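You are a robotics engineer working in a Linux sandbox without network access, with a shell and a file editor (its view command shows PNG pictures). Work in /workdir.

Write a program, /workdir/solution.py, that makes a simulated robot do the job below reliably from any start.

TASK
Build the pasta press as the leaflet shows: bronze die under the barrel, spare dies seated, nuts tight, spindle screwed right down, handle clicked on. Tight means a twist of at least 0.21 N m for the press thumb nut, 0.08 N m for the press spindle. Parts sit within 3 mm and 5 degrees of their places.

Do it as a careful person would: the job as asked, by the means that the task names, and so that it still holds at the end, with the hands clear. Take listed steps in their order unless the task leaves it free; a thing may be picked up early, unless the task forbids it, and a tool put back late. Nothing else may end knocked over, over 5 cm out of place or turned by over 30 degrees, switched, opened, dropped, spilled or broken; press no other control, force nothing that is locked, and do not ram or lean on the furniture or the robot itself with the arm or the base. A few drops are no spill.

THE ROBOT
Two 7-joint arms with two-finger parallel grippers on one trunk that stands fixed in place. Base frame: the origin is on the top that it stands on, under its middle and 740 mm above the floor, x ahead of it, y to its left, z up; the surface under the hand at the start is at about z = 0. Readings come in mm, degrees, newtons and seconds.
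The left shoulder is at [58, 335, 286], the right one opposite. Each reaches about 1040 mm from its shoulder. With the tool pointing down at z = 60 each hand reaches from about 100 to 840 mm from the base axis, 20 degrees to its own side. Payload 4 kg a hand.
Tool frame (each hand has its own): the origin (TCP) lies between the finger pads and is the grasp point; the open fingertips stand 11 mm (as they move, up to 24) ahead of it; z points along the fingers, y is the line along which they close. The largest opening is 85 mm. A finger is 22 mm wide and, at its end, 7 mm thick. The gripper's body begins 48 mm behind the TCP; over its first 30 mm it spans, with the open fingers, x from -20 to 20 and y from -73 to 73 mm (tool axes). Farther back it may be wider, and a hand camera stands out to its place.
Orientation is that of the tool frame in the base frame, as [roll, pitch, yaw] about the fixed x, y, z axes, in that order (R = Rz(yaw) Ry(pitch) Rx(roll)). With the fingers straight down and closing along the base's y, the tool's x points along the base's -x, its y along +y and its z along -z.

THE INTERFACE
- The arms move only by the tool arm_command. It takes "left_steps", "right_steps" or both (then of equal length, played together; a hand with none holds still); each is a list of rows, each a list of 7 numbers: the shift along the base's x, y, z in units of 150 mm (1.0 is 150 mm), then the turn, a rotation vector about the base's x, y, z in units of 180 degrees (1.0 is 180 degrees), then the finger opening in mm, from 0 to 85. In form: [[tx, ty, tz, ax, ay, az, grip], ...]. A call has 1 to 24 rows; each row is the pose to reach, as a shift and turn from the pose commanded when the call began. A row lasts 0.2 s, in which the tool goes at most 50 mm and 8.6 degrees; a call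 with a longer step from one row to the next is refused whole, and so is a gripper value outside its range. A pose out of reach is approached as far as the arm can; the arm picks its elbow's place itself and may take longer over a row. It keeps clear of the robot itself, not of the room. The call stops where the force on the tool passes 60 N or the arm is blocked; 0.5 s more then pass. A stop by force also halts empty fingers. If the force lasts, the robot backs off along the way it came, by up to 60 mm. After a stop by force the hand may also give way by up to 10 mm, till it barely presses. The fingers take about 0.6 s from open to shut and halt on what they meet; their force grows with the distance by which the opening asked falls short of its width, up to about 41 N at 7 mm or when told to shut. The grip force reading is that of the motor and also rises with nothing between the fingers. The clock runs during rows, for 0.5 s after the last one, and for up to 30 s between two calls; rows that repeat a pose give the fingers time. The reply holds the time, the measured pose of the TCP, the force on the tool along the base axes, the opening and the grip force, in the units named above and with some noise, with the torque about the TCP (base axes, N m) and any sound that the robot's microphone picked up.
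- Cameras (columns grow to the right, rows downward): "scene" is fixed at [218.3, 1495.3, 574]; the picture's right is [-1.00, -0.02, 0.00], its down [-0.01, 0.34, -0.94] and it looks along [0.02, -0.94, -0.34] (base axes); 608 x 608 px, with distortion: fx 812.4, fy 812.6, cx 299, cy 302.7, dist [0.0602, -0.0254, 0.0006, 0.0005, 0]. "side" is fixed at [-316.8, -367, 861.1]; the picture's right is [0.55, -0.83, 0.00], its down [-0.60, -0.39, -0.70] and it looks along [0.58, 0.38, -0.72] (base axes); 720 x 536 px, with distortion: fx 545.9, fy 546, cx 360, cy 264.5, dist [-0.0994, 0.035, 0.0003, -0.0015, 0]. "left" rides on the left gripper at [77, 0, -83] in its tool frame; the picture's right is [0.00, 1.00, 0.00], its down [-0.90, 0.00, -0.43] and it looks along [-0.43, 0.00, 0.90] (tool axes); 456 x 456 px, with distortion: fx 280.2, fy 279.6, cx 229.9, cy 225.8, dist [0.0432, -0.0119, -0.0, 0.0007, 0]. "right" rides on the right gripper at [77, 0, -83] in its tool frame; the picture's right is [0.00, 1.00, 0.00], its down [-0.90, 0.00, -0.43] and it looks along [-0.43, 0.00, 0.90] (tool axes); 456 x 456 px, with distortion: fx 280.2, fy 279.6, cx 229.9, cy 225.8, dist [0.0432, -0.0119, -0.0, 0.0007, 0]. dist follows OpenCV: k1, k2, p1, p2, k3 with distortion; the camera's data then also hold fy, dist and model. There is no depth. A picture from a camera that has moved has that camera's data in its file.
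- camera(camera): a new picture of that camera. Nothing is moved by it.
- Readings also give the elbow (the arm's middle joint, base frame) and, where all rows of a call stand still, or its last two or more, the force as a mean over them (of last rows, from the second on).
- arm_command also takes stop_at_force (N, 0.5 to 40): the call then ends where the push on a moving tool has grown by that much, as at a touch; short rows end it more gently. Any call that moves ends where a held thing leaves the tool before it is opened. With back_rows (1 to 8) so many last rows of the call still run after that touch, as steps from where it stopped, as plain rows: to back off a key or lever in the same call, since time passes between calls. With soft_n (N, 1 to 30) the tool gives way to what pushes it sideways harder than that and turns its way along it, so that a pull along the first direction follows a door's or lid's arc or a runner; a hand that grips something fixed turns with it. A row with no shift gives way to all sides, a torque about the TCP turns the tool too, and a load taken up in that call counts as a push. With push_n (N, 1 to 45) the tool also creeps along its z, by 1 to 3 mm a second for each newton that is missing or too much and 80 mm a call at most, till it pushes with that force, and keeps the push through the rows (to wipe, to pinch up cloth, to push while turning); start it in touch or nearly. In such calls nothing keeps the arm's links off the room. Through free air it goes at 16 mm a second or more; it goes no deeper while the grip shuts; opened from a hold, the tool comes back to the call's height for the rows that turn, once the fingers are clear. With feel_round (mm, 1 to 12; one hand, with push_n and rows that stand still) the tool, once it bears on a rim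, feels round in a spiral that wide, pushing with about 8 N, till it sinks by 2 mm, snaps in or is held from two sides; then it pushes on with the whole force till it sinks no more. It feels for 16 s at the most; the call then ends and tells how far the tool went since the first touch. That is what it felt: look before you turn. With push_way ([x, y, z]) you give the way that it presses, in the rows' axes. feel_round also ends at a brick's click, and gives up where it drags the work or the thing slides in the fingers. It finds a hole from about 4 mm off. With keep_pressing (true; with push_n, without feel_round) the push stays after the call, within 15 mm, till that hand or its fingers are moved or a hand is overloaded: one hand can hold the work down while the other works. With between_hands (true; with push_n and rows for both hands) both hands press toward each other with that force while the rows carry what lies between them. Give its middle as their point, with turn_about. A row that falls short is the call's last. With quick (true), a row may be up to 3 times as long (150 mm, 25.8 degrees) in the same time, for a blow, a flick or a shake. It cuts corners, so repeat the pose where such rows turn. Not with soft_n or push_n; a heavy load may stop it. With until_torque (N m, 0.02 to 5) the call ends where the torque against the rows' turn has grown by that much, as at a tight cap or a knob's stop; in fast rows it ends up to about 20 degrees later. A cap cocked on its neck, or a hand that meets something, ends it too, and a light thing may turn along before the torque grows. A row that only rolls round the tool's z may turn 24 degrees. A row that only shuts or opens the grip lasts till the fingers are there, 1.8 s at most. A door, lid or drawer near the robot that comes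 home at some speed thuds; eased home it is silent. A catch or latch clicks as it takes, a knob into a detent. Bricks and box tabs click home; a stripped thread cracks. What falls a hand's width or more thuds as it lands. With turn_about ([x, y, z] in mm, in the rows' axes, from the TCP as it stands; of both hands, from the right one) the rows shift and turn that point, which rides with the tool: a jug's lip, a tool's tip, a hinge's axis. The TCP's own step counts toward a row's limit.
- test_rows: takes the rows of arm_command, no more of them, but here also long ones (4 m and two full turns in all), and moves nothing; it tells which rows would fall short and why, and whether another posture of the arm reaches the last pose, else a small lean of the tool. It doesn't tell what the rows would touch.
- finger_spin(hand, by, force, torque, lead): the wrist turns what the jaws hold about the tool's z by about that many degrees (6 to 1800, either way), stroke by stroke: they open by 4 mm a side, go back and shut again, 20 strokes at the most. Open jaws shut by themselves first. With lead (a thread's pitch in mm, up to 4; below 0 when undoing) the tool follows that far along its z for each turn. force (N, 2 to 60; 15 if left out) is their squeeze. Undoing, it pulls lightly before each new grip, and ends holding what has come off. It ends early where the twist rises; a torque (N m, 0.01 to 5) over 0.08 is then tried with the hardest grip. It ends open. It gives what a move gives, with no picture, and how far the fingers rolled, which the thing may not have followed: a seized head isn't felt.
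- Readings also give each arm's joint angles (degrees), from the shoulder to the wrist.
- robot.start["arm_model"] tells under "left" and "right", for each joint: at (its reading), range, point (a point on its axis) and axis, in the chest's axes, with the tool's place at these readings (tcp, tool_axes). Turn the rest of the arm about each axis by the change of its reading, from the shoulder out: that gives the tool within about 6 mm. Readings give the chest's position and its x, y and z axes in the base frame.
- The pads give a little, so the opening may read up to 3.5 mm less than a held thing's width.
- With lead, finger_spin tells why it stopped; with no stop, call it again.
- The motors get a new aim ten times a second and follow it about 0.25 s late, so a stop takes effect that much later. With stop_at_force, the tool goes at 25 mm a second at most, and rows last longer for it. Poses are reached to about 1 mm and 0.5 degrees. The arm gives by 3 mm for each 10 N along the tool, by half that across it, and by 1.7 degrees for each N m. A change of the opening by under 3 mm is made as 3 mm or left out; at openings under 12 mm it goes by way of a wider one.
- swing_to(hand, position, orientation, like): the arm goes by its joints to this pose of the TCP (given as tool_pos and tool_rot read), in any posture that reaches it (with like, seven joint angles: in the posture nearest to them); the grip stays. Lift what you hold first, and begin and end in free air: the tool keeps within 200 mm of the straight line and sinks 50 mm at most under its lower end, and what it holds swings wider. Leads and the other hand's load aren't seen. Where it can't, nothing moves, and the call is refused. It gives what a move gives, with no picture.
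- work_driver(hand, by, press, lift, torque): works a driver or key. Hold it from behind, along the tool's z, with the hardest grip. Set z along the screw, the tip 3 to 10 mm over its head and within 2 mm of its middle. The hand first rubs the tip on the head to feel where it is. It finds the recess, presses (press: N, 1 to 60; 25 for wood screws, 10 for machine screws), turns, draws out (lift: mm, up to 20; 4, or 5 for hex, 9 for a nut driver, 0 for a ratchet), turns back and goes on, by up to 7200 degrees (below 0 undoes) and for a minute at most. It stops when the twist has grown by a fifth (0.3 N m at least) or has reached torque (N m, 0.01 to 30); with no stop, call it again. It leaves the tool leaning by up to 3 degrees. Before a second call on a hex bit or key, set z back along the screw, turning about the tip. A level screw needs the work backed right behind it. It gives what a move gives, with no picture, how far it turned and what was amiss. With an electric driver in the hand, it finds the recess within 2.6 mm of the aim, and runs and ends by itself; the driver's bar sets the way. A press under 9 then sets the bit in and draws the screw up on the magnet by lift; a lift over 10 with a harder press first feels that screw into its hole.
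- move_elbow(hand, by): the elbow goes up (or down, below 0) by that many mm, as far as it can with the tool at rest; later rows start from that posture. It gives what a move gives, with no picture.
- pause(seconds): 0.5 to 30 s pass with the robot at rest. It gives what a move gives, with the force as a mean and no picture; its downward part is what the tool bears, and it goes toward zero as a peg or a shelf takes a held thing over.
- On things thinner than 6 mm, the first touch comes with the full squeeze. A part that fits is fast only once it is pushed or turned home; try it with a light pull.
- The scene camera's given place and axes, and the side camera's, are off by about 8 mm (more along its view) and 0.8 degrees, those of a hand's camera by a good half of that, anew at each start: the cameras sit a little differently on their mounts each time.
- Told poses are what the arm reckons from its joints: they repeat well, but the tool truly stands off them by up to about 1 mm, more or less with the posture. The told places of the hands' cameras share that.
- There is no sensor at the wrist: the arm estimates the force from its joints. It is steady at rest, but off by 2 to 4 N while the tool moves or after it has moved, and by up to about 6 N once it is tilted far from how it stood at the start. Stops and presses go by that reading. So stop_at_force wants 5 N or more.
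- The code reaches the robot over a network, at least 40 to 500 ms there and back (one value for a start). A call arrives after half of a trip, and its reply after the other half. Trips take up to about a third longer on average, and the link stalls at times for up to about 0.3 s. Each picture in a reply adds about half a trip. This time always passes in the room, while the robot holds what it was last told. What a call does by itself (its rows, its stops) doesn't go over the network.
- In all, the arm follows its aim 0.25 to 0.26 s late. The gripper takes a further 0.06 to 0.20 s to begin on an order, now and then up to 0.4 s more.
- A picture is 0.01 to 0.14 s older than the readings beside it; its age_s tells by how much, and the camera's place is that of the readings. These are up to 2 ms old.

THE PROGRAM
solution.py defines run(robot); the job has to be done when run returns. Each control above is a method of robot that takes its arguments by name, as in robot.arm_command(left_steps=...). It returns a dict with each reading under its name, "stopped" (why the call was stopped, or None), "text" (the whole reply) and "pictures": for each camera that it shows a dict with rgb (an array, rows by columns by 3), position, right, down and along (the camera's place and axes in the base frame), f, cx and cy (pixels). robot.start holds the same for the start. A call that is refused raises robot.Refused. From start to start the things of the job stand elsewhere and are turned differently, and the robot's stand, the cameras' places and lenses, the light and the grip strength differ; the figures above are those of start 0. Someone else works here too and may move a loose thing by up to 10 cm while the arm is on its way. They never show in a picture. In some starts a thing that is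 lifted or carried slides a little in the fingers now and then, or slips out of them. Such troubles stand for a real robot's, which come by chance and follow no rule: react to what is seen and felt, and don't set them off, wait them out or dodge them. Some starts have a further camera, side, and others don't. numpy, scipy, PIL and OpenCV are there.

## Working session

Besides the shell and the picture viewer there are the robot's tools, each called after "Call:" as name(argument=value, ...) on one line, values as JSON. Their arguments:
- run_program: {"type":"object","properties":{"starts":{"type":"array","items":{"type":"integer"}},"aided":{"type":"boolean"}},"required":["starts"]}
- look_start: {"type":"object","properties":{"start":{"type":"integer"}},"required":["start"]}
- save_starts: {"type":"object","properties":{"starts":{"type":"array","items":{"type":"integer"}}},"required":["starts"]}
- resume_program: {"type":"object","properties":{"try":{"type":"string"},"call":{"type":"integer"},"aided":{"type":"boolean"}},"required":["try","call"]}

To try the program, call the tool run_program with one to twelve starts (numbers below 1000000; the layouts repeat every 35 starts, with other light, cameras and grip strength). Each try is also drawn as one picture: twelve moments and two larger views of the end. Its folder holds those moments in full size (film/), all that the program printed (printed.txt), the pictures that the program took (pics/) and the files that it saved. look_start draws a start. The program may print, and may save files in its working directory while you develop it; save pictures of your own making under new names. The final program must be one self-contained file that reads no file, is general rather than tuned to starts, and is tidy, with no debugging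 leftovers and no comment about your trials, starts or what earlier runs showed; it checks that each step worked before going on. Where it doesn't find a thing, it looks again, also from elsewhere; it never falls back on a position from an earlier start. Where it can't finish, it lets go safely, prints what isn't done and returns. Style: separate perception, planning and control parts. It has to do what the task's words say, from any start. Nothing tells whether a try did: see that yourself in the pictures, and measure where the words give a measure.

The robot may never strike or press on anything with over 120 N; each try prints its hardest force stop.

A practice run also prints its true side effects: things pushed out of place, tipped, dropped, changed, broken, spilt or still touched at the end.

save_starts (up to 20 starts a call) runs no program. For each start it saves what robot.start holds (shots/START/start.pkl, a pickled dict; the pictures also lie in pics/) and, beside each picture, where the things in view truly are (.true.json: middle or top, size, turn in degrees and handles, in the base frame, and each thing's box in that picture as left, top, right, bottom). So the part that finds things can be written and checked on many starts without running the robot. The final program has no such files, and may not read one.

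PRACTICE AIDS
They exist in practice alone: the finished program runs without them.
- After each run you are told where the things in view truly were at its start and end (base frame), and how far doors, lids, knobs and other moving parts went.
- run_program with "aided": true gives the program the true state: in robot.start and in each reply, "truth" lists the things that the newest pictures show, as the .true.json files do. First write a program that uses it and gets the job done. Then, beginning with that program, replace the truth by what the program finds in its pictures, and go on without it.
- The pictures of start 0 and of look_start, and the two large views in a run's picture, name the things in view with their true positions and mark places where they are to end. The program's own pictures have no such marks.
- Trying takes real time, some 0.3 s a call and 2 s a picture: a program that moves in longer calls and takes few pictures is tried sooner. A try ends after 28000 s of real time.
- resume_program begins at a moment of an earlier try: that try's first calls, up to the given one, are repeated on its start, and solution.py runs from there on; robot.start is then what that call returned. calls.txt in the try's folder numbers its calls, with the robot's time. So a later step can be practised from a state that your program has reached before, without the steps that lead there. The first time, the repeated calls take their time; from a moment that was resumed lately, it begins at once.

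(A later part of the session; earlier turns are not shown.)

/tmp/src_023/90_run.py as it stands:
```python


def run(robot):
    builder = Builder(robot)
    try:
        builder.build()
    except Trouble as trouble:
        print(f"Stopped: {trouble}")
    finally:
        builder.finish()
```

```bash
cd /workdir; cat src/80_builder.py src/90_run.py
```

```text
# ======================================================================================
# Control: building the press
# ======================================================================================

def descent(total, *marks, pace=5.0):
    """Depths for the rows of a way down; they are short around the marks."""
    depths = [0.0]
    while len(depths) < 2 or depths[-1] < total - 1e-6:
        near = min([abs(mark - depths[-1] - 1.5) for mark in marks] + [99])
        depths.append(min(total, depths[-1] + np.clip((near - 3) / 2, 1, pace)))
    return depths[1:]


class Carrier:
    """Takes parts from the table and puts them on the press."""

    def __init__(self, crew):
        self.crew, self.scene = crew, crew.scene

    def plan(self, kind, grips, onward):
        """The best arm, loose part, grip and reach to take a part from which `onward` has a reach."""
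        best = None
        for arm, part in itertools.product(self.crew.arms, self.scene.loose(kind)):
            reacher = self.crew.reacher(arm, part)
            for grip in sorted(grips, key=lambda grip: grip.cost):
                bonus = (arm in self.crew.working) * 1.5 - grip.cost
                if best and best[0] > 34 + bonus:
                    break
                pick = reacher.to_part(grip, part.pose)
                place = pick and onward(reacher, grip, part)
                if place and (not best or pick.merit + place.merit + bonus > best[0]):
                    best = pick.merit + place.merit + bonus, arm, part, grip, pick
        if best: print("  plan", best[1].name, round(best[0], 1), "cost", round(best[3].cost, 1), np.round(best[4].posture))  # dev
        return best and best[1:]

    def to_place(self, step):
        return lambda reacher, grip, _: reacher.to_place(grip, step, self.scene.one("base"))

    def to_other_hand(self, reacher, grip, part):
        """If the other hand can take a part over from a grip, the reach that would put it back."""
        return counter_grips(part.kind, inverse(grip.pose), grip.width) and reacher.to_part(grip, part.pose)

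    def to_free_spot(self, reacher, grip, part, above=0.0):
        spots = free_spots(self.scene, part, reacher.kinematics.shoulder)
        return next(filter(None, (reacher.to_part(grip, raised(spot, above)) for spot in spots)), None)

    def come_over(self, arm, part, grip, reach):
        """Bring the hand over a loose part; returns the tool's pose at it, by a last look."""
        arm.grasp = grip
        arm.grip(grip.opening)
        self.crew.hover(arm, reach)
        expected = part.pose
        view = self.crew.look(arm)
        if not self.scene.confirm(part, [view]):
            DEV.draw(view, [part])  # dev
            self.scene.parts.remove(part)
            raise Trouble(f"the {part.kind} is not where it was")
        DEV.draw(view, [part])  # dev
        tool = part.pose @ inverse(expected) @ reach.tool
        arm.move(raised(tool, PICK_RISE))
        return tool

    def pick(self, arm, part, grip, reach):
        arm.source = reach, part.pose
        tool = self.come_over(arm, part, grip, reach)
        if arm.lower(descent(PICK_RISE - 8)):
            raise Trouble(f"the hand met something over the {part.kind}")
        arm.settle(raised(tool, 6))
        if arm.lower(descent(6, 6)):
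            raise Trouble(f"the hand met something beside the {part.kind}")
        arm.grip(0)
        if not arm.holding:
            print("    gap", arm.gap)  # dev
            raise Trouble(f"the fingers missed the {part.kind}")
        view = self.crew.look(arm)
        offset = (inverse(arm.pose) @ tool)[:3, 3] * [1, 0, 1]
        part.pose = arm.pose @ shift(*offset) @ inverse(grip.pose)
        arm.hold = Hold(part, arm.pose, view, self.scene.parts)
        DEV.draw(view, [part])  # dev
        self.crew.withdraw(arm)

    def release(self, arm):
        arm.hold = None
        arm.grip(arm.grasp.opening)

    def put_down(self, arm):
        """Stand the held part on a free spot of the table, or else put it back where it was."""
        part, grip, spare = arm.part, arm.grasp.holding(arm.hold.pose), 5.0
        reach = self.to_free_spot(self.crew.reacher(arm, part), grip, part, spare)
        if not (reach or arm.source):
            raise Trouble(f"there is no free spot for the {part.kind}")
        self.crew.hover(arm, reach or arm.source[0])
        depth = PICK_RISE + (spare if reach else 0)
        arm.lower(descent(depth + OVERTRAVEL, depth))
        if reach and arm.pose[2, 3] > reach.tool[2, 3] + spare:
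            self.scene.unknown.append(Body(part.shape, reach.tool @ arm.hold.pose))
            raise Trouble(f"the {part.kind} met something on its way down to the table")
        if reach:
            part.pose, part.rest = raised(reach.tool @ arm.hold.pose, -spare), laid_rest(part.kind)
        else:
            part.pose = arm.source[1]
        self.release(arm)
        self.crew.withdraw(arm)

    def let_go(self, arm):
        """Lower the held part straight down till it meets something, and leave it there."""
        height = max(Body(arm.part.shape, arm.pose @ arm.hold.pose).points[:, 2].min(), 0)
        arm.reach = Reach(raised(arm.aim, -1), arm.aim, arm.joints)
        arm.lower(descent(height + OVERTRAVEL, height))
        self.release(arm)
        self.crew.withdraw(arm)

    def look_at_hold(self, arm):
        view = self.crew.look(arm)
        if not arm.hold.follow(arm.pose, view, self.scene.parts):
            DEV.draw(view, [arm.part])  # dev
            raise Trouble(f"the {arm.part.kind} can't be made out between the fingers")
        return view

    def hand_over(self, giver):
        """Let the other hand take the held part, the right way up; returns that hand's arm."""
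        crew, taker, hold = self.crew, self.crew.other(giver), giver.hold
        counters = counter_grips(hold.part.kind, hold.pose, giver.gap)
        poses = meeting_poses(crew.router(giver), crew.router(taker), [tool for _, tool in counters])
        if not (poses and crew.travel(giver, poses, room=MARGIN)):
            raise Trouble(f"the hands can't meet with the {hold.part.kind}")
        self.look_at_hold(giver)
        for grip, tool in counter_grips(hold.part.kind, hold.pose, giver.gap):
            reach = crew.reacher(taker, hold.part).along_tool(giver.pose @ tool)
            if reach:
                break
        else:
            raise Trouble(f"the other hand can't get at the {hold.part.kind}")
        print("    meet", giver.pose[:3, 3].round(), giver.joints.round(), reach.posture.round())  # dev
        taker.grasp = grip
        taker.grip(grip.opening)
        crew.hover(taker, reach)
        taker.settle(moved(reach.tool, 35 * reach.back))
        crew.look(taker)  # dev
        met = taker.lower(descent(35, pace=3), reach.back)
        print("    taker", met, np.round((inverse(reach.tool) @ taker.pose)[:3, 3], 1))  # dev
        if met:
            raise Trouble(f"the other hand met something beside the {hold.part.kind}")
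        taker.grip(0)
        if not taker.holding:
            raise Trouble(f"the other hand missed the {hold.part.kind}")
        hold.pose, taker.hold, taker.reach = inverse(taker.pose) @ hold.part.pose, hold, None
        taker.source = None
        giver.reach = Reach(giver.aim, giver.aim @ shift(z=-PICK_RISE), giver.joints)
        self.release(giver)
        crew.withdraw(giver)
        crew.look(taker)  # dev
        return taker

    def draw_out(self, kind):
        """Draw a part out of a tight spot, with the fingertips on its top."""
        arms = sorted(self.crew.arms, key=lambda arm: arm not in self.crew.working)
        for part, arm in itertools.product(self.scene.loose(kind), arms):
            reacher, spots = self.crew.reacher(arm, part), free_spots(self.scene, part, arm.kinematics.shoulder)
            reach = spots and reacher.to_top(part)
            offset = reacher.way_out(part, reach, spots[0][:3, 3]) if reach else None
            if offset is not None:
                print("    draw", arm.name, offset.round())  # dev
                tool = self.come_over(arm, part, SHUT, reach)
                arm.lower(descent(PICK_RISE + tool[2, 3] - fingertip(0) - 4, PICK_RISE))
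                arm.move(raised(arm.aim, -2))
                arm.move(moved(arm.aim, offset), step=4, stop_at_force=20)
                part.pose = moved(part.pose, offset)
                return self.crew.withdraw(arm)
        return None

    def fetch(self, step):
        """Take a part for a step, first shifting or turning it if it can't be taken there as it lies."""
        kind = step.kind
        for _ in range(3):
            if plan := self.plan(kind, GRIPS[kind], self.to_place(step)):
                self.pick(*plan)
                return plan[0]
            if plan := self.plan(kind, GRIPS[kind] + SHIFTING_GRIPS[kind], self.to_free_spot):
                self.pick(*plan)
                self.put_down(plan[0])
            elif plan := self.plan(kind, TURNING_GRIPS[kind], self.to_other_hand):
                self.pick(*plan)
                self.put_down(self.hand_over(plan[0]))
            else:
                self.draw_out(kind)
                break
        raise Trouble(f"no hand could take the {kind} to its place")

    def hover(self, arm, step):
        """Hold the part over its place; returns the reach, and a view from there."""
        scene, part = self.scene, arm.part
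        for _ in range(3):
            reach = self.crew.reacher(arm, part).to_place(arm.grasp, step, scene.one("base"))
            if not reach:
                raise Trouble(f"the {part.kind} can't be taken to its place")
            self.crew.hover(arm, reach)
            view = self.look_at_hold(arm)
            if alike(arm.hold.pose, inverse(arm.grasp.pose), 6, 4):
                return reach, view
            DEV.draw(view, [part])  # dev
            arm.grasp = arm.grasp.holding(arm.hold.pose)
            self.crew.withdraw(arm)
        raise Trouble(f"the {part.kind} keeps sliding in the fingers")

    def approach(self, arm, step):
        """Bring the held part just over its entry; returns its place."""
        scene, base = self.scene, self.scene.one("base")
        reach, view = self.hover(arm, step)
        twin = inverse(raised(base.pose @ step.place, step.slide)) @ reach.tool @ inverse(arm.grasp.pose)
        if scene.follow_press([view]) is False:
            DEV.draw(view, scene.press + [arm.part])  # dev
            raise Trouble("the press is not where it was")
        place = base.pose @ step.place @ twin
        if step.mate != "base":
            mate = scene.one(step.mate)
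            scene.follow_fitted(mate, [view])
            place[:2, 3] = mate.pose[:2, 3]
        DEV.draw(view, scene.press + [arm.part])  # dev
        arm.settle(raised(place @ inverse(arm.hold.pose), step.entry + 4))
        return place

    def insert(self, arm, step, tool):
        """Lower the held part, feeling round where it bears; whether it got to where it belongs."""
        goal, last = tool[2, 3] + step.slide + step.proud, np.inf
        while True:
            above = arm.pose[2, 3] - goal
            entry = arm.pose[2, 3] - tool[2, 3] - step.entry
            met = arm.lower(descent(above + OVERTRAVEL * (step.slide == 0), entry, above))
            above = arm.pose[2, 3] - goal
            print("    insert", met, "above", round(above, 1), np.round(arm.pose[:2, 3] - tool[:2, 3], 1), arm.reading("ft_force"))  # dev
            if above < 2.2:
                return met or step.slide > 0
            if above > last - 1.0:
                return above < min(5, (step.entry - step.proud) / 2)
            last = above
            arm.push(10, rows=2, feel_round=4)
            print("    feel", round(arm.pose[2, 3] - goal, 1), np.round(arm.pose[:2, 3] - tool[:2, 3], 1))  # dev

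    def place(self, arm, step):
        scene, part = self.scene, arm.part
        for _ in range(2):
            place = self.approach(arm, step)
            if self.insert(arm, step, place @ inverse(arm.hold.pose)):
                break
            self.crew.look(arm)  # dev
            self.crew.withdraw(arm)
        else:
            raise Trouble(f"the {step.kind} doesn't go in")
        self.release(arm)
        part.pose, part.step = raised(place, step.proud), step
        arm.move(raised(arm.aim, min(55, arm.reach.top[2, 3] - arm.aim[2, 3])), step=15)
        view = self.crew.look(arm)
        scene.follow_press([view])
        scene.follow_fitted(part, [view])
        DEV.draw(view, scene.press)  # dev
        self.crew.withdraw(arm)
        share = presence(part, [view], scene.parts)
        if share is not None and share < 0.08:
            scene.parts.remove(part)
            raise Trouble(f"the {step.kind} is not seen in its place")


STROKES = (170, 120, 80, 50)
FEELER = 16.0       # the opening at which the fingertips bear on a part's top beside its pin or rod


class Fastener:
    """Screws or pushes home the parts that stand proud of their places."""

    def __init__(self, crew):
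        self.crew, self.scene = crew, crew.scene

    def hover(self, part, grip, strokes):
        """Bring a hand over a part; returns its arm, the stroke, and the tool's pose at home."""
        crew, base = self.crew, self.scene.one("base")
        for stroke in strokes:
            reaches = {arm: crew.reacher(arm, part).to_place(grip, part.step, base, stroke)
                       for arm in crew.arms}
            able = [arm for arm in crew.arms if reaches[arm]]
            if able:
                break
        else:
            raise Trouble(f"no hand has room to fasten the {part.kind}")
        arm = max(able, key=lambda arm: reaches[arm].merit + 3 * (arm in crew.working))
        print("  fasten", arm.name, stroke, round(reaches[arm].merit, 1), np.round(reaches[arm].posture))  # dev
        arm.grasp = grip
        arm.grip(max(grip.opening, 50))
        crew.hover(arm, reaches[arm])
        view = crew.look(arm)
        if self.scene.follow_press([view]) is False:
            raise Trouble("the press is not where it was")
        self.scene.follow_fitted(part, [view])
        DEV.draw(view, self.scene.press)  # dev
        arm.grip(grip.opening)
        tool = reaches[arm].tool.copy()
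        tool[:2, 3] = part.pose[:2, 3]
        return arm, stroke, tool

    def feel(self, arm, part, tool, opening):
        """Set the fingertips on a part's top; returns how far it stands above its place."""
        place = (self.scene.one("base").pose @ part.step.place)[2, 3]
        level = place + part.step.fastening.top + fingertip(opening)
        above = part.step.proud + 5
        arm.move(raised(arm.aim, level + above - arm.aim[2, 3]), step=15)
        arm.grip(opening)
        arm.settle(raised(tool, level + above - tool[2, 3]), within=0.6)
        if not arm.lower(descent(above + OVERTRAVEL, above - part.pose[2, 3] + place, pace=2)):
            raise Trouble(f"the {part.kind} is not felt in its place")
        height = arm.pose[2, 3] - level
        print("    feel top", round(height, 1))  # dev
        part.pose = raised(part.pose, place + height - part.pose[2, 3])
        return height

    def run_down(self, arm, tool, height, stroke, fastening):
        """Screw stroke by stroke; whether the torque was reached."""
        rolled = 0.0
        for _ in range(int((height / fastening.pitch + 1.5) * 360 / stroke) + 1):
            arm.roll(-rolled)
            arm.settle(raised(tool, max(height, 0)), within=0.8)
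            rolled, tight = arm.spin(stroke, fastening)
            height -= fastening.pitch * rolled / 360
            rolled = wrap(yaw_of(tool) - yaw_of(arm.pose) - 90) + 90
            if tight:
                print("    tight at", round(height, 1), "t", self.crew.link.readings["time_s"])  # dev
                break
        arm.roll(-rolled)
        return tight

    def screw(self, part):
        grip, fastening = GRIPS[part.kind][0], part.step.fastening
        arm, stroke, tool = self.hover(part, grip, STROKES)
        height = self.feel(arm, part, tool, FEELER)
        for _ in range(3):
            arm.move(raised(arm.aim, 4))
            arm.grip(grip.opening)
            if arm.lower(descent(arm.aim[2, 3] - tool[2, 3] - max(height, 0))):
                raise Trouble(f"the hand met something beside the {part.kind}")
            tight = self.run_down(arm, tool, height, stroke, fastening)
            height = self.feel(arm, part, tool, FEELER)
            if tight and height < 1.5:
                return self.crew.withdraw(arm)
        raise Trouble(f"the {part.kind} doesn't go home")

    def click(self, part, snaps):
        """Push a part till more than so many snaps have been heard."""
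        arm, _, tool = self.hover(part, SHUT, (0,))
        self.feel(arm, part, tool, 0)
        for force in (30, 45):
            if self.crew.link.snaps <= snaps:
                arm.push(force)
                print("    push", force, self.crew.link.snaps - snaps, np.round(arm.pose[:3, 3] - tool[:3, 3], 1), arm.reading("ft_force"))  # dev
        height = self.feel(arm, part, tool, 0)
        self.crew.withdraw(arm)
        if self.crew.link.snaps <= snaps or height > 2.0:
            raise Trouble(f"the {part.kind} doesn't click on")


class Builder:
    """Works through the leaflet's steps, and sets things right where one goes wrong."""

    def __init__(self, robot):
        self.scene = Scene()
        self.crew = Crew(robot, self.scene)
        self.scout, self.carrier, self.fastener = Scout(self.crew), Carrier(self.crew), Fastener(self.crew)
        self.done = []

    def work(self, step, snaps):
        if not self.scene.fitted(step):
            self.carrier.place(self.carrier.fetch(step), step)
        if step.fastening and step.fastening.pitch:
            self.fastener.screw(self.scene.fitted(step))
        elif step.fastening:
            self.fastener.click(self.scene.fitted(step), snaps)

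    def free_hand(self, arm):
        """Put down what a hand still holds, forget what it has lost, and take it up into the clear."""
        if arm.hold and arm.holding:
            self.crew.withdraw(arm)
            self.carrier.put_down(arm)
        elif arm.grasp:
            if arm.hold:
                self.scene.parts.remove(arm.part)
            self.carrier.release(arm)
            self.crew.withdraw(arm)

    def recover(self, step):
        """Free the hands after a trouble and look at what has become of the things round them."""
        arms = sorted(self.crew.working, key=lambda arm: bool(arm.hold))
        spot = arms[-1].pose[:3, 3]
        print("   recover", arms[-1].name, spot, arms[-1].gap, "t", self.crew.link.readings["time_s"], "call", DEV.calls)  # dev
        for arm in arms:
            self.free_hand(arm)
        self.scout.look_again(arms[-1], spot, step)

    def persist(self, step):
        print("STEP", step.kind, self.crew.link.readings["time_s"], "call", DEV.calls)  # dev
        snaps = self.crew.link.snaps
        for attempt in range(10):
            try:
                if attempt:
                    self.recover(step)
                return self.work(step, snaps)
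            except Trouble as trouble:
                print(f"{step.kind}: {trouble}")
        raise Trouble(f"the {step.kind} could not be fitted")

    def build(self):
        self.scout.survey()
        for step in STEPS:
            DEV.save(self, STEPS.index(step))  # dev
            self.persist(step)
            self.done.append(step)

    def put_away(self, arm):
        try:
            self.free_hand(arm)
        except Trouble:
            if arm.hold and arm.holding:
                self.carrier.let_go(arm)
        self.crew.rest(arm)

    def finish(self):
        """Let go, take the hands clear, and tell what isn't done."""
        for arm in sorted(self.crew.working, key=lambda arm: bool(arm.hold)):
            try:
                if arm in self.crew.working:
                    self.put_away(arm)
            except Trouble as trouble:
                print(f"The {arm.name} hand is not put away: {trouble}")
        left = [step.kind for step in STEPS if step not in self.done]
        print("Not done: " + ", ".join(left) if left else "The pasta press is built.")


def run(robot):
    builder = Builder(robot)
    try:
        builder.build()
    except Exception as error:      # whatever stops the job, the hands still have to be freed
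        print(f"Stopped: {error}")
    builder.finish()
```

```bash
cd /workdir; cat src/50_planning.py src/55_transfer.py | cut -c1-200
```

```text
# ======================================================================================
# Planning: arm postures, clearances and routes
# ======================================================================================

class Kinematics:
    """One arm's chain.  Postures keep joint 3 near zero, so the elbow stands upright."""

    def __init__(self, model, chest):
        self.at = np.array(model["at"], float)
        self.range = np.array(model["range"], float)
        self.points = carry(chest, model["point"])
        self.axes = unit(np.array(model["axis"], float)) @ chest[:3, :3].T
        tool = shift(*model["tcp"])
        tool[:3, :3] = Rotation.from_matrix(np.array(model["tool_axes"]).T).as_matrix()
        self.tool = chest @ tool
        self.shoulder = self.points[1]
        self.upper = np.linalg.norm(self.points[3] - self.points[1])
        self.fore = np.linalg.norm(self.points[5] - self.points[3])
        self.wrist = carry(inverse(self.tool), self.points[5])

    def forward(self, joints):
        """Tool poses, joint points and joint axes for rows of joint angles."""
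        joints = np.atleast_2d(joints)
        pose = np.tile(np.eye(4), (len(joints), 1, 1))
        points, axes = np.zeros((2, len(joints), 7, 3))
        for i, (point, axis) in enumerate(zip(self.points, self.axes)):
            points[:, i] = pose[:, :3, :3] @ point + pose[:, :3, 3]
            axes[:, i] = pose[:, :3, :3] @ axis
            angle = np.radians(joints[:, i] - self.at[i])[:, None, None]
            skew = np.cross(np.eye(3), axis)
            step = np.tile(np.eye(4), (len(joints), 1, 1))
            step[:, :3, :3] += np.sin(angle) * skew + (1 - np.cos(angle)) * (skew @ skew)
            step[:, :3, 3] = point - step[:, :3, :3] @ point
            pose = pose @ step
        return pose @ self.tool, points, axes

    def refine(self, joints, poses, free, rounds):
        """Damped least squares on the free joints; also tells which poses were reached."""
        joints = np.array(joints, float)
        for _ in range(rounds + 1):
            tools, points, axes = self.forward(joints)
            turns = Rotation.from_matrix(poses[:, :3, :3] @ tools[:, :3, :3].transpose(0, 2, 1))
            error = np.c_[(poses[:, :3, 3] - tools[:, :3, 3]) / 1000, turns.as_rotvec()]
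            slope = np.concatenate([np.cross(axes, tools[:, None, :3, 3] - points) / 1000, axes],
                                   axis=2) * np.array(free)[:, None]
            normal = slope.transpose(0, 2, 1) @ slope + 1e-5 * np.eye(6)
            step = (slope @ np.linalg.solve(normal, error[..., None]))[..., 0]
            joints += np.degrees(np.clip(step, -0.4, 0.4))
        return joints, np.linalg.norm(error * [1, 1, 1, 0.2, 0.2, 0.2], axis=1) < 1e-3

    def postures(self, poses, twist=0.0):
        """Joint angles for tool poses, with joint 3 at `twist`; NaN where out of reach."""
        poses = np.array(poses)
        arm = poses[:, :3, :3] @ self.wrist + poses[:, :3, 3] - self.shoulder
        length = np.linalg.norm(arm, axis=1)
        bend = np.arccos(np.clip((length ** 2 - self.upper ** 2 - self.fore ** 2)
                                 / (2 * self.upper * self.fore), -0.9, 0.995))
        lead = np.arctan2(self.fore * np.sin(bend), self.upper + self.fore * np.cos(bend))
        joints = np.zeros((len(poses), 7))
        joints[:, 0] = np.degrees(np.arctan2(arm[:, 1], arm[:, 0])) * np.sign(self.axes[0, 2])
        joints[:, 1] = np.degrees(np.arccos(arm[:, 2] / length) - lead)
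        joints[:, 2] = twist
        joints[:, 3] = np.degrees(bend)
        tools, _, axes = self.forward(joints)
        pitch = unit(np.cross(np.cross(axes[:, 4], axes[:, 5]), axes[:, 4]))
        frame = np.stack([np.cross(pitch, axes[:, 4]), pitch, axes[:, 4]], axis=2)
        left = frame.transpose(0, 2, 1) @ poses[:, :3, :3] @ tools[:, :3, :3].transpose(0, 2, 1) @ frame
        roll = np.degrees(np.arctan2(left[:, 1, 2], left[:, 0, 2]))
        flip = np.abs(roll) > 120
        joints[:, 4] = wrap(roll + 180 * flip)
        joints[:, 5] = np.degrees(np.arccos(np.clip(left[:, 2, 2], -1, 1))) * np.where(flip, -1, 1)
        spin = np.degrees(np.arctan2(left[:, 2, 1], -left[:, 2, 0])) + 180 * flip
        joints[:, 6] = spin * np.sign(np.sum(axes[:, 4] * axes[:, 6], axis=1))
        joints, reached = self.refine(joints, poses, [1, 1, 0, 1, 1, 1, 1], 7)
        joints = wrap(joints)
        joints[~(reached & self.allows(joints))] = np.nan
        return joints

    def follow(self, joints, poses):
        """The postures through which the arm goes from `joints` along poses; None if it can't."""
        path = []
        for pose in poses:
            (joints,), (reached,) = self.refine([joints], pose[None], np.ones(7), 2)
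            if not (reached and self.allows(joints, 0.5)):
                return None
            path.append(joints)

    def allows(self, joints, share=1.0):
        margin = share * np.array([8, 5, 8, 4, 8, 4, 8])
        margin_low = margin + share * np.array([0, 0, 0, 12, 0, 0, 0])
        return ((joints > self.range[:, 0] + margin_low) & (joints < self.range[:, 1] - margin)).all(axis=-1)

    def strain(self, joints):
        """How near postures come to the joints' ends, a straight wrist or a straight elbow."""
        spare = np.minimum(joints - self.range[:, 0], self.range[:, 1] - joints)
        return (ramp(spare, 30, 5).sum(axis=-1) + ramp(np.abs(joints[..., 5]), 30, 5)
                + ramp(joints[..., 3], 45, 15)) * 2 + np.abs(joints[..., 4]) / 100

    def bodies(self, joints):
        """The foot, upper arm, forearm and wrist in one posture."""
        (tool,), (points,), _ = self.forward(joints)
        return [Body(FOOT, shift(*points[0, :2])), Body(UPPER_ARM, frame_along(points[1], points[3])),
                Body(FOREARM, frame_along(points[3], points[5])), Body(WRIST, tool)]

    def limbs(self, joints):
        """Tool poses, and the middles of balls that fill the upper arm, forearm and wrist."""
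        tools, points, axes = self.forward(joints)
        corners = points[:, [1, 3, 5, 6]]
        balls = [corners[:, i] + share * (corners[:, i + 1] - corners[:, i])
                 for i, shares in enumerate([(0.4, 0.6, 0.8), (0.2, 0.4, 0.6, 0.8), (0, 0.3)])
                 for share in shares]
        balls += [points[:, 3] + side * axes[:, 3] for side in (-25, 25)]
        return tools, np.stack(balls, axis=1)


LIMB_RADIUS = 48.0
LIMB_ROOM = 12.0
MARGIN = 20.0           # that the hand and its load keep on their way
TWISTS = (0.0, -25.0, 25.0, -50.0, 50.0)
WINDOW_FRAME = 12.0     # how far the window's frame stands out from the right wall


def viewpoint(camera, target, distance_, yaw, lean):
    """The tool pose from which its camera has the target in the clear part of its picture."""
    sight = carry(camera, unit(np.array([0, -0.25, 1])) * distance_)
    return tool_pose(target, yaw, lean) @ shift(*-sight)


def straight(start, end, step=12.0, angle=5.0):
    """Poses on the straight way from one pose to another, without the first."""
    count = int(max(1, np.ceil(distance(start, end) / step), np.ceil(angle_between(start, end) / angle)))
    vector, offset = turn_of(end @ inverse(start)), end[:3, 3] - start[:3, 3]
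    return [moved(turned_about(start, vector * i / count, start[:3, 3]), offset * i / count)
            for i in range(1, count + 1)]


class Obstacles:
    """Everything that one arm has to keep clear of, as points and as bounding planes."""

    def __init__(self, scene, robot_points, own_foot, without=()):
        others = np.concatenate([body.points for body in scene.bodies if body not in without]
                                + [robot_points])
        self.cloud = np.concatenate([others, own_foot])
        self.tall = others[others[:, 2] > 90]
        self.right_wall, self.far_wall = scene.right_wall, scene.far_wall

    def clearance(self, shape, pose, enough):
        """The gap between a shape and the nearest obstacle, counted up to `enough`."""
        middle = carry(pose, shape.middle)
        near = self.cloud[np.sum((self.cloud - middle) ** 2, axis=1) < (shape.radius + enough) ** 2]
        near = carry(inverse(pose), near)
        near = near[((near > shape.low - enough) & (near < shape.high + enough)).all(axis=1)]
        gap = shape.distance(near).min() if len(near) else enough
        hull = carry(pose, shape.hull)
        return min(gap, enough, hull[:, 1].min() - self.right_wall, self.far_wall - hull[:, 0].max())

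    def limb_clearance(self, balls):
        balls = balls.reshape(-1, 3)
        wall = self.right_wall + WINDOW_FRAME * (balls[:, 0] < 300)
        gap = min((balls[:, 1] - wall).min(), self.far_wall - balls[:, 0].max(), balls[:, 2].min())
        return min(gap, spatial.distance.cdist(balls, self.tall).min()) - LIMB_RADIUS


class Router:
    """Finds ways for one arm, with its hand and load, among obstacles."""

    def __init__(self, kinematics, obstacles, opening, load=None):
        self.kinematics, self.obstacles = kinematics, obstacles
        self.shapes = [(hand(opening).whole, np.eye(4))] + ([load] if load else [])

    def clearance(self, tool, enough):
        return min(self.obstacles.clearance(shape, tool @ grip, enough) for shape, grip in self.shapes)

    def height(self, tool):
        return min(carry(tool @ grip, shape.hull)[:, 2].min() for shape, grip in self.shapes)

    def stances(self, tools, room):
        """For each tool pose with so much room: its index and a posture that reaches it."""
        twists = [self.kinematics.postures(tools, twist) for twist in TWISTS]
        for index, tool in enumerate(tools):
            postures = [option[index] for option in twists if not np.isnan(option[index, 0])]
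            if postures and self.clearance(tool, room) >= room:
                for posture in postures:
                    if self.obstacles.limb_clearance(self.kinematics.limbs(posture)[1]) > LIMB_ROOM:
                        yield index, posture
                        break

    def free(self, start, end):
        """Whether a swing between two postures is clear; near its ends less room will do."""
        ends = self.kinematics.forward([start, end])[0]
        count = 2 + int(max(np.abs(end - start).max() / 4, distance(*ends) / 15))
        tools, balls = self.kinematics.limbs(np.linspace(start, end, count))
        chord = unit(ends[1, :3, 3] - ends[0, :3, 3])
        stray = np.linalg.norm(np.cross(tools[:, :3, 3] - ends[0, :3, 3], chord), axis=1)
        if stray.max() > 150 or tools[:, 2, 3].min() < ends[:, 2, 3].min() - 35:
            return False
        end_gaps = [self.obstacles.limb_clearance(balls[i]) for i in (0, -1)]
        if self.obstacles.limb_clearance(balls) < min(LIMB_ROOM, min(end_gaps)) - 5:
            return False
        end_gaps = [min(self.clearance(end, MARGIN), self.height(end)) for end in ends]
        for i in np.argsort(np.abs(np.arange(count) - count / 2)):
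            need = min([MARGIN] + [gap - 1.5 + 0.15 * distance(tools[i], end)
                                   for gap, end in zip(end_gaps, ends)])
            if self.height(tools[i]) < need or self.clearance(tools[i], MARGIN) < need:
                return False
        return True

    def roomy(self, joints):
        (tool,), balls = self.kinematics.limbs(joints)
        return self.obstacles.limb_clearance(balls) > LIMB_ROOM and \
            min(self.height(tool), self.clearance(tool, MARGIN)) >= MARGIN

    def lifted(self, joints, height):
        """The posture with the tool raised to a height, and drawn in or out if it has to be."""
        tool = self.kinematics.forward(joints)[0][0]
        if tool[2, 3] > height - 20:
            return joints
        outward = unit((tool[:3, 3] - self.kinematics.shoulder) * [1, 1, 0])
        options = self.kinematics.postures(
            [moved(tool, outward * out + Z * (height - tool[2, 3])) for out in (0, -50, 60, -110, 130)],
            joints[2])
        for option in options:
            if np.abs(option - joints).max() < 100 and \
                    self.obstacles.limb_clearance(self.kinematics.limbs(option)[1]) > LIMB_ROOM:
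                return option
        return None

    def exits(self, joints):
        """Roomy postures to which the arm can swing from a tight spot, the tool kept as it points."""
        tool = self.kinematics.forward(joints)[0][0]
        poses = [moved(tool, carry(turn(Z * angle), (out, 0, up)))
                 for out, up in ((110, 60), (70, 15), (160, 120), (170, 30)) for angle in range(0, 360, 30)]
        options = [option for option in self.kinematics.postures(poses, joints[2])
                   if np.abs(option - joints).max() < 70 and self.roomy(option)]
        options.sort(key=lambda option: -self.clearance(self.kinematics.forward(option)[0][0], 70))
        return list(itertools.islice((option for option in options if self.free(joints, option)), 2))

    def ways(self, start, goal):
        """Ways to try between two postures, the simplest first."""
        yield [start, goal]
        for height in (200, 290, 370, 450):
            a, b, c = (self.lifted(posture, height) for posture in (start, goal, (start + goal) / 2))
            for way in ([a], [b], [c], [a, b], [a, c, b]):
                if all(posture is not None for posture in way):
                    yield [start] + way + [goal]

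    def detours(self, start, goal):
        ends = list(itertools.product([start] + self.exits(start), [goal] + self.exits(goal)))
        for a, b in ends[1:]:
            for way in self.ways(a, b):
                yield [start] + way + [goal]
        random = np.random.default_rng(0)
        for a, b in itertools.islice(itertools.cycle(ends), 90):
            c, d = (self.lifted(end, random.uniform(150, 450)) for end in (a, b))
            middle = (a + b) / 2 + random.normal(0, [20, 15, 0, 20, 25, 20, 50])
            if c is not None and d is not None and self.kinematics.allows(middle):
                yield [start, a, c, middle, d, b, goal]

    def routes(self, start, goal):
        """Lists of postures to swing through from start to goal."""
        known = {}

        def clear(a, b):
            key = a.tobytes() + b.tobytes()
            if key not in known:
                known[key] = a is b or ((b is goal or self.roomy(b)) and self.free(a, b))
            return known[key]

        for way in itertools.chain(self.ways(start, goal), self.detours(start, goal)):
            if all(clear(a, b) for a, b in zip(way, way[1:])):
                yield [b for a, b in zip(way, way[1:]) if a is not b]


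# ======================================================================================
# Planning: the leaflet's steps, grips, and ways straight down to a part or its place
# ======================================================================================

class Fastening:
    """How a part that comes to rest `proud` of its place is brought home.
< truncated lines 283-316 >
...s("short column", SLAB),
    *on_rods("die plate", SLAB + 62, [0], slide=16),
    Step("bronze die", (0, ROD_Y, DIE_FLOOR), "die plate", 5),
    Step("barrel", (0, ROD_Y, PLATE_TOP), "bronze die", 10),
    Step("piston", (0, ROD_Y, DIE_FLOOR + 15), "barrel", PLATE_TOP + 64 - DIE_FLOOR - 15),
    *on_rods("long column", PLATE_TOP),
    *on_rods("bridge", BRIDGE_TOP - 12, [0]),
    *on_rods("nut", BRIDGE_TOP, fastening=Fastening(7.5, 15, pitch=1.25, torque=0.35)),
    Step("spindle", (0, ROD_Y, PISTON_TOP), "bridge", BRIDGE_TOP + 10 - PISTON_TOP,
         fastening=Fastening(20.4, 82, pitch=4.0, torque=0.16)),
    Step("handle", (0, ROD_Y, PISTON_TOP + 82), "spindle", 14, fastening=Fastening(2.0, 30)),
]


class Grip:
    """The tool's pose in a part's frame: `point` lies between the pads, `depth` behind the tips."""

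    def __init__(self, width, point, depth=0.0, lean=0.0, yaw=0.0, play=14.0, cost=0.0):
        self.width, self.opening, self.cost = width, width + play, cost
        self.pose = tool_pose(point, yaw, lean) @ shift(z=depth - fingertip(width))

    def holding(self, pose):
        """This grip with the part at another pose in the tool's frame."""
        grip = copy.copy(self)
        grip.pose = inverse(pose)
        return grip


def leaning_grips(width, height, leans, depths):
    """Grips across a round part, either way round; the deeper and the less they lean, the better."""
    return [Grip(width, Z * height, depth, side * lean,
                 cost=lean / 15 + (side < 0) + (depths[0] - depth) / 2)
            for lean in leans for side in (1, -1) for depth in depths]


def bar_grips(width, leans):
    """Grips across the middle of a flat part, the fingertips' low corners just clear of the table."""
    return [Grip(width, Z * (2.5 + 11 * np.sin(np.radians(lean))), 0, side * lean, cost=lean / 15)
            for lean in leans for side in (1, -1)]


SIDEWAYS = (40, 50, 65, 80, 90)
SLIGHTLY = (15, 28, 40)
GRIPS = {
    **dict.fromkeys(DIES, [Grip(40, Z * 6)]),
    "dish": [Grip(3, (-11, side * 26.5, 9), lean=-5, play=17) for side in (1, -1)],
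    "short column": leaning_grips(20, 48, SIDEWAYS, (12, 6, 1)),
    "die plate": [Grip(56, (24, 0, 4.5), lean=-2)],
    "barrel": [Grip(46, Z * 38)],
    "piston": [Grip(18, Z * 58)],
    "long column": [Grip(16, Z * 78)],
    "bridge": [Grip(36, Z * 3)],
    "nut": [Grip(28, Z * 3)],
    "spindle": [Grip(28, Z * 66)] + leaning_grips(28, 75, SIDEWAYS, (10, 6, 3)),
    "handle": [Grip(28, Z * 8)],
}
# Further grips, which only serve to stand a part up or to put it where there is more room.
SHIFTING_GRIPS = {
    **dict.fromkeys(DIES, leaning_grips(40, 10, SLIGHTLY, (4, 1))),
    "dish": [Grip(56, Z * 12, 3, lean, cost=abs(lean) / 15) for lean in (0, 20, -20, 35, -35)],
    "short column": [Grip(20, Z * 40)] + leaning_grips(20, 48, SLIGHTLY[:2], (10,)),
    "die plate": bar_grips(56, (5, 20, 35, 48)),
    "barrel": leaning_grips(46, 46, SLIGHTLY + SIDEWAYS[1:], (12, 6)),
    "piston": leaning_grips(18, 48, SLIGHTLY + SIDEWAYS[1:], (10, 5, 0)),
    "long column": leaning_grips(16, 80, SLIGHTLY + SIDEWAYS[1:], (6, 0, -2)),
    "bridge": bar_grips(36, (20, 35, 48)),
    "nut": leaning_grips(28, 10, SLIGHTLY, (4, 1)),
    "spindle": [],
    "handle": leaning_grips(28, 18, SLIGHTLY, (8,)),
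}


def end_grips(lies, width, out, *heights):
    """Grips on a part that lies in a pose, so far out from its middle and at heights over the table."""
    grips = [Grip(width, (side * out, 0, height), 0, lean, 90 - 90 * side, cost=abs(lean) / 15)
             for height in heights for lean in (0, 18, -18) for side in (1, -1)]
    return [grip.holding(inverse(grip.pose) @ lies) for grip in grips]


# Grips on an overturned part that leave room for the other hand to take it the right way up.
TURNING_GRIPS = {
    **dict.fromkeys(DIES, end_grips(lying("red die", 20, 20), 40, 0, 13)),
    "dish": end_grips(upended("dish"), 56, 33, 12) + end_grips(on_edge("dish", 12), 24, 33, 34),
    "short column": end_grips(lying("short column", 10, 10), 20, 16, 4),
    "die plate": end_grips(upended("die plate"), 56, 35, 5) + end_grips(on_edge("die plate", 6), 12, 35, 34),
    "barrel": end_grips(upended("barrel"), 54, 0, 52) + end_grips(lying("barrel", 27.5, 23), 46, 10, 18),
    "piston": end_grips(lying("piston", 19.9, 8.9), 18, 8, 8),
    "long column": end_grips(lying("long column", 8, 8), 16, 10, 2.5),
    "bridge": end_grips(upended("bridge"), 36, 42, 8) + end_grips(on_edge("bridge", 6), 12, 45, 14),
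    "nut": end_grips(upended("nut"), 28, 0, 2, 5) + end_grips(lying("nut", 14, 14), 28, 2, 8),
    "spindle": end_grips(lying("spindle", 7, 17), 14, 10, 4),
    "handle": end_grips(upended("handle"), 16, 42, 2, 5) + end_grips(on_edge("handle", 21.5), 16, 45, 6, 9),
}
BARS = ("dish", "die plate", "bridge", "handle")


def twins(kind):
    """The poses that leave a part looking the same."""
    turns = [turn(Z * yaw) for yaw in range(0, 360, 180 if kind in BARS else 15)]
    return turns + [upended(kind) @ pose for pose in turns if "column" in kind or kind in DIES]


PICK_RISE = 70.0    # of the hover above a part
PLACE_RISE = 45.0   # of the hover above the entry of a place
DRAW = 45.0         # how far a part is drawn out of a tight spot
SHUT = Grip(0, Z * 30, play=0)


class Reach:
    """A straight way to a tool pose: from `top`, taken in `posture`, by way of a hover."""

    def __init__(self, tool, hover, posture, merit=0.0):
        self.tool, self.posture, self.merit = tool, posture, merit
        self.top = self.hover = hover
        self.back = unit(hover[:3, 3] - tool[:3, 3])


class Reacher:
    """Finds the ways straight down on which one arm takes or leaves a part."""

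    def __init__(self, kinematics, obstacles, kind):
        self.kinematics, self.obstacles, self.kind = kinematics, obstacles, kind

    def room(self, grip, tool, heights):
        """How good the room round the hand is at heights above a pose; None if it is too little."""
        opened, tips, upper = hand(grip.opening), 6.0, 12.0
        for height in heights:
            tips = self.obstacles.clearance(opened.tips, raised(tool, height), tips)
            upper = self.obstacles.clearance(opened.upper, raised(tool, height), upper)
            if tips < 1.0 or upper < 3.0:
                return None
        return tips + upper

    def postures(self, start, poses):
        path = self.kinematics.follow(start, poses)
        if path is not None and self.obstacles.limb_clearance(self.kinematics.limbs(path)[1]) > LIMB_ROOM:
            return path
        return None

    def heighten(self, reach, grip):
        """Begin a reach where the hand and the part are well clear of everything."""
        router = Router(self.kinematics, self.obstacles, grip.opening, (SHAPES[self.kind], inverse(grip.pose)))
        for height in range(0, 240, 20):
            top = raised(reach.hover, height)
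            if not self.room(grip, top, [0]):
                return
            if router.clearance(top, MARGIN) >= MARGIN:
                path = self.postures(reach.posture, straight(reach.hover, top, 30))
                if path is not None:
                    reach.top, reach.posture = top, path[-1]
                return

    def rolls(self, grip, tool, stroke):
        """The poses of a roll by a stroke; None if the hand lacks the room for it."""
        poses = [tool @ turn(Z * angle) for angle in np.linspace(0, stroke, stroke // 10 + 1)[1:]]
        roomy = all(self.obstacles.clearance(hand(grip.opening).upper, pose, 16) >= 16 for pose in poses)
        return poses if roomy else None

    def best(self, grip, tools, rise, stroke=0):
        """The reach to one of the tool poses with the most room and the least strain, or None."""
        tools = [tool for tool in tools if carry(tool, hand(grip.width).whole.hull)[:, 2].min() > 1.2]
        hovers, options = [raised(tool, rise) for tool in tools], []
        for twist in TWISTS if tools else ():
            low, high = np.split(self.kinematics.postures(tools + hovers, twist), 2)
            strain = self.kinematics.strain(low) + self.kinematics.strain(high) + abs(twist) / 12
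            options += [(strain[i], i, high[i]) for i in np.nonzero(np.abs(low - high).max(axis=1) < 70)[0]]
        best, rooms = None, {}
        for strain, i, posture in sorted(options, key=lambda option: option[0]):
            if best and best.merit > 17 - strain:
                break
            if i not in rooms:
                rooms[i] = self.room(grip, tools[i], np.linspace(0, rise, 2 + int(rise / 18)))
            if not rooms[i] or (best and rooms[i] - strain <= best.merit):
                continue
            down, roll = [hovers[i]] + straight(hovers[i], tools[i], 30), self.rolls(grip, tools[i], stroke)
            if roll is not None and self.postures(posture, down + roll) is not None:
                best = Reach(tools[i], hovers[i], posture, rooms[i] - strain)
        if best:
            self.heighten(best, grip)
        return best

    def to_part(self, grip, pose):
        """The reach to the part as it lies, or is to lie, on the table."""
        tools = [pose @ twin @ grip.pose for twin in twins(self.kind)]
        tools = [tool for tool in tools if abs(tool[2, 1]) < 0.3 and tool[2, 2] < -0.4]
        most_level = min((abs(tool[2, 1]) for tool in tools), default=0)
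        return self.best(grip, [tool for tool in tools if abs(tool[2, 1]) < most_level + 0.1], PICK_RISE)

    def to_place(self, grip, step, base, stroke=0):
        place = raised(base.pose @ step.place, step.slide)
        tools = [place @ twin @ grip.pose for twin in twins(self.kind) if twin[2, 2] > 0]
        return self.best(grip, tools, step.entry - step.slide + PLACE_RISE, stroke)

    def along_tool(self, tool):
        """The reach to a tool pose in free air, along the tool's own z."""
        hover = tool @ shift(z=-PICK_RISE)
        for twist in TWISTS:
            (posture,) = self.kinematics.postures([hover], twist)
            if not np.isnan(posture[0]) and self.postures(posture, straight(hover, tool, 30)) is not None:
                return Reach(tool, hover, posture)
        return None

    def to_top(self, part):
        """The reach that sets the shut fingertips on the top of a part, near its middle."""
        points = part.points
        points = points[points[:, 2] > points[:, 2].max() - 2]
        top = points[np.linalg.norm(points - part.middle, axis=1).argmin()]
        tools = [Grip(0, top, lean=lean, yaw=yaw).pose for lean in (0, 25) for yaw in range(0, 360, 30)]
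        return self.best(SHUT, tools, PICK_RISE)

    def way_out(self, part, reach, goal):
        """The shift by which the fingertips can draw a part farthest into the open, or None."""
        def room(offset):
            return self.obstacles.clearance(part.shape, moved(part.pose, offset), 30)

        options = []
        for angle in range(0, 360, 20):
            offset = carry(turn(Z * angle), DRAW * X)
            tools = straight(reach.tool, moved(reach.tool, offset))
            if min(room(offset * share) for share in (0.25, 0.5, 1)) > min(room(0 * offset) - 1, 3) and \
                    all(self.room(SHUT, tool, [0, 35, 70]) for tool in tools) and \
                    self.postures(reach.posture, straight(reach.top, reach.tool, 30) + tools) is not None:
                options.append((room(offset) - np.linalg.norm(part.middle + offset - goal) / 4, offset))
        return max(options, key=lambda option: option[0])[1] if options else None


def laid_rest(kind):
    """The way in which a part is put down."""
    return RESTS[kind][0]


def free_spots(scene, part, shoulder):
    """Other poses on the open table at which an arm may leave a part, roomy and near ones first."""
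    grid = level_grid(np.arange(200, 600, 20), np.arange(scene.right_wall + 150, 500, 20), 0).reshape(-1, 3)
    from_feet = np.hypot(grid[:, 0] - shoulder[0], np.abs(grid[:, 1]) - abs(shoulder[1]))
    from_arm, away = (np.linalg.norm(grid[:, :2] - point[:2], axis=1) for point in (shoulder, part.middle))
    fair = (from_feet > 310) & (from_arm < 700) & (away > 50)
    grid, away, rest = grid[fair], away[fair], laid_rest(part.kind)
    others = spatial.cKDTree(np.concatenate([body.points[:, :2] for body in scene.bodies if body is not part]))
    poses = [turn(Z * yaw) @ rest.pose for yaw in range(0, rest.turns, 60)]
    outlines = [10 * np.unique((carry(pose, part.shape.points)[:, :2] / 10).round(), axis=0) for pose in poses]
    rooms = np.array([others.query(grid[:, None, :2] + outline, distance_upper_bound=80)[0].min(axis=1)
                      for outline in outlines]).clip(0, 80)
    chosen = []
    for index in np.argsort(away / 15 - rooms.max(axis=0)):
        if len(chosen) < 6 and all(np.linalg.norm(grid[index] - grid[other]) > 80 for other in chosen):
            chosen.append(index)
    return [moved(poses[i], grid[index]) for index in chosen
            for i in np.argsort(-rooms[:, index]) if rooms[i, index] > 15]


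def counter_grips(kind, pose, width):
    """How a second hand can take a part from the first: grips, and its tool in the first's frame."""
    first, options = hand(width).whole, []
    for grip, twin in itertools.product(GRIPS[kind][:2], twins(kind)):
        tool = pose @ twin @ grip.pose
        if tool[2, 2] < 0.4:
            way = [(grip.width, 0)] + [(grip.opening, back) for back in (0, 20, 45)]
            gap = min(first.distance(carry(tool @ shift(z=-back), hand(opening).whole.points)).min()
                      for opening, back in way)
            options.append((gap, grip, tool))
    return [option[1:] for option in sorted(options, key=lambda option: -option[0])[:4] if option[0] > 2]


def meeting_poses(giver, taker, counters):
    """Level tool poses for one arm at which the other can meet it, the easiest first.

    The arms are given by their routers, the other's tool by its poses in the first one's frame.
    """
    across = unit(taker.kinematics.shoulder - giver.kinematics.shoulder)
    tools = [planar(x, y, z, yaw) @ turn(swing_between(Z, across)) @ turn(Z * roll)
             for x, y, z, yaw, roll in itertools.product((300, 380, 460), (-130, 0, 130), (250, 340, 430, 500),
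                                                         (-25, 0, 25), range(0, 360, 45))]
    cost = giver.kinematics.strain(giver.kinematics.postures(tools)) + [tool[2, 3] / 50 for tool in tools]
    options = []
    for counter in counters:
        postures = taker.kinematics.postures([tool @ counter @ shift(z=-PICK_RISE / 2) for tool in tools])
        options += [option for option in zip(cost + taker.kinematics.strain(postures), tools, postures)
                    if np.isfinite(option[0])]
    options.sort(key=lambda option: option[0])
    roomy = (tool for _, tool, posture in options if taker.roomy(posture) and giver.clearance(tool, 30) >= 30)
    return list(itertools.islice(roomy, 12))
```

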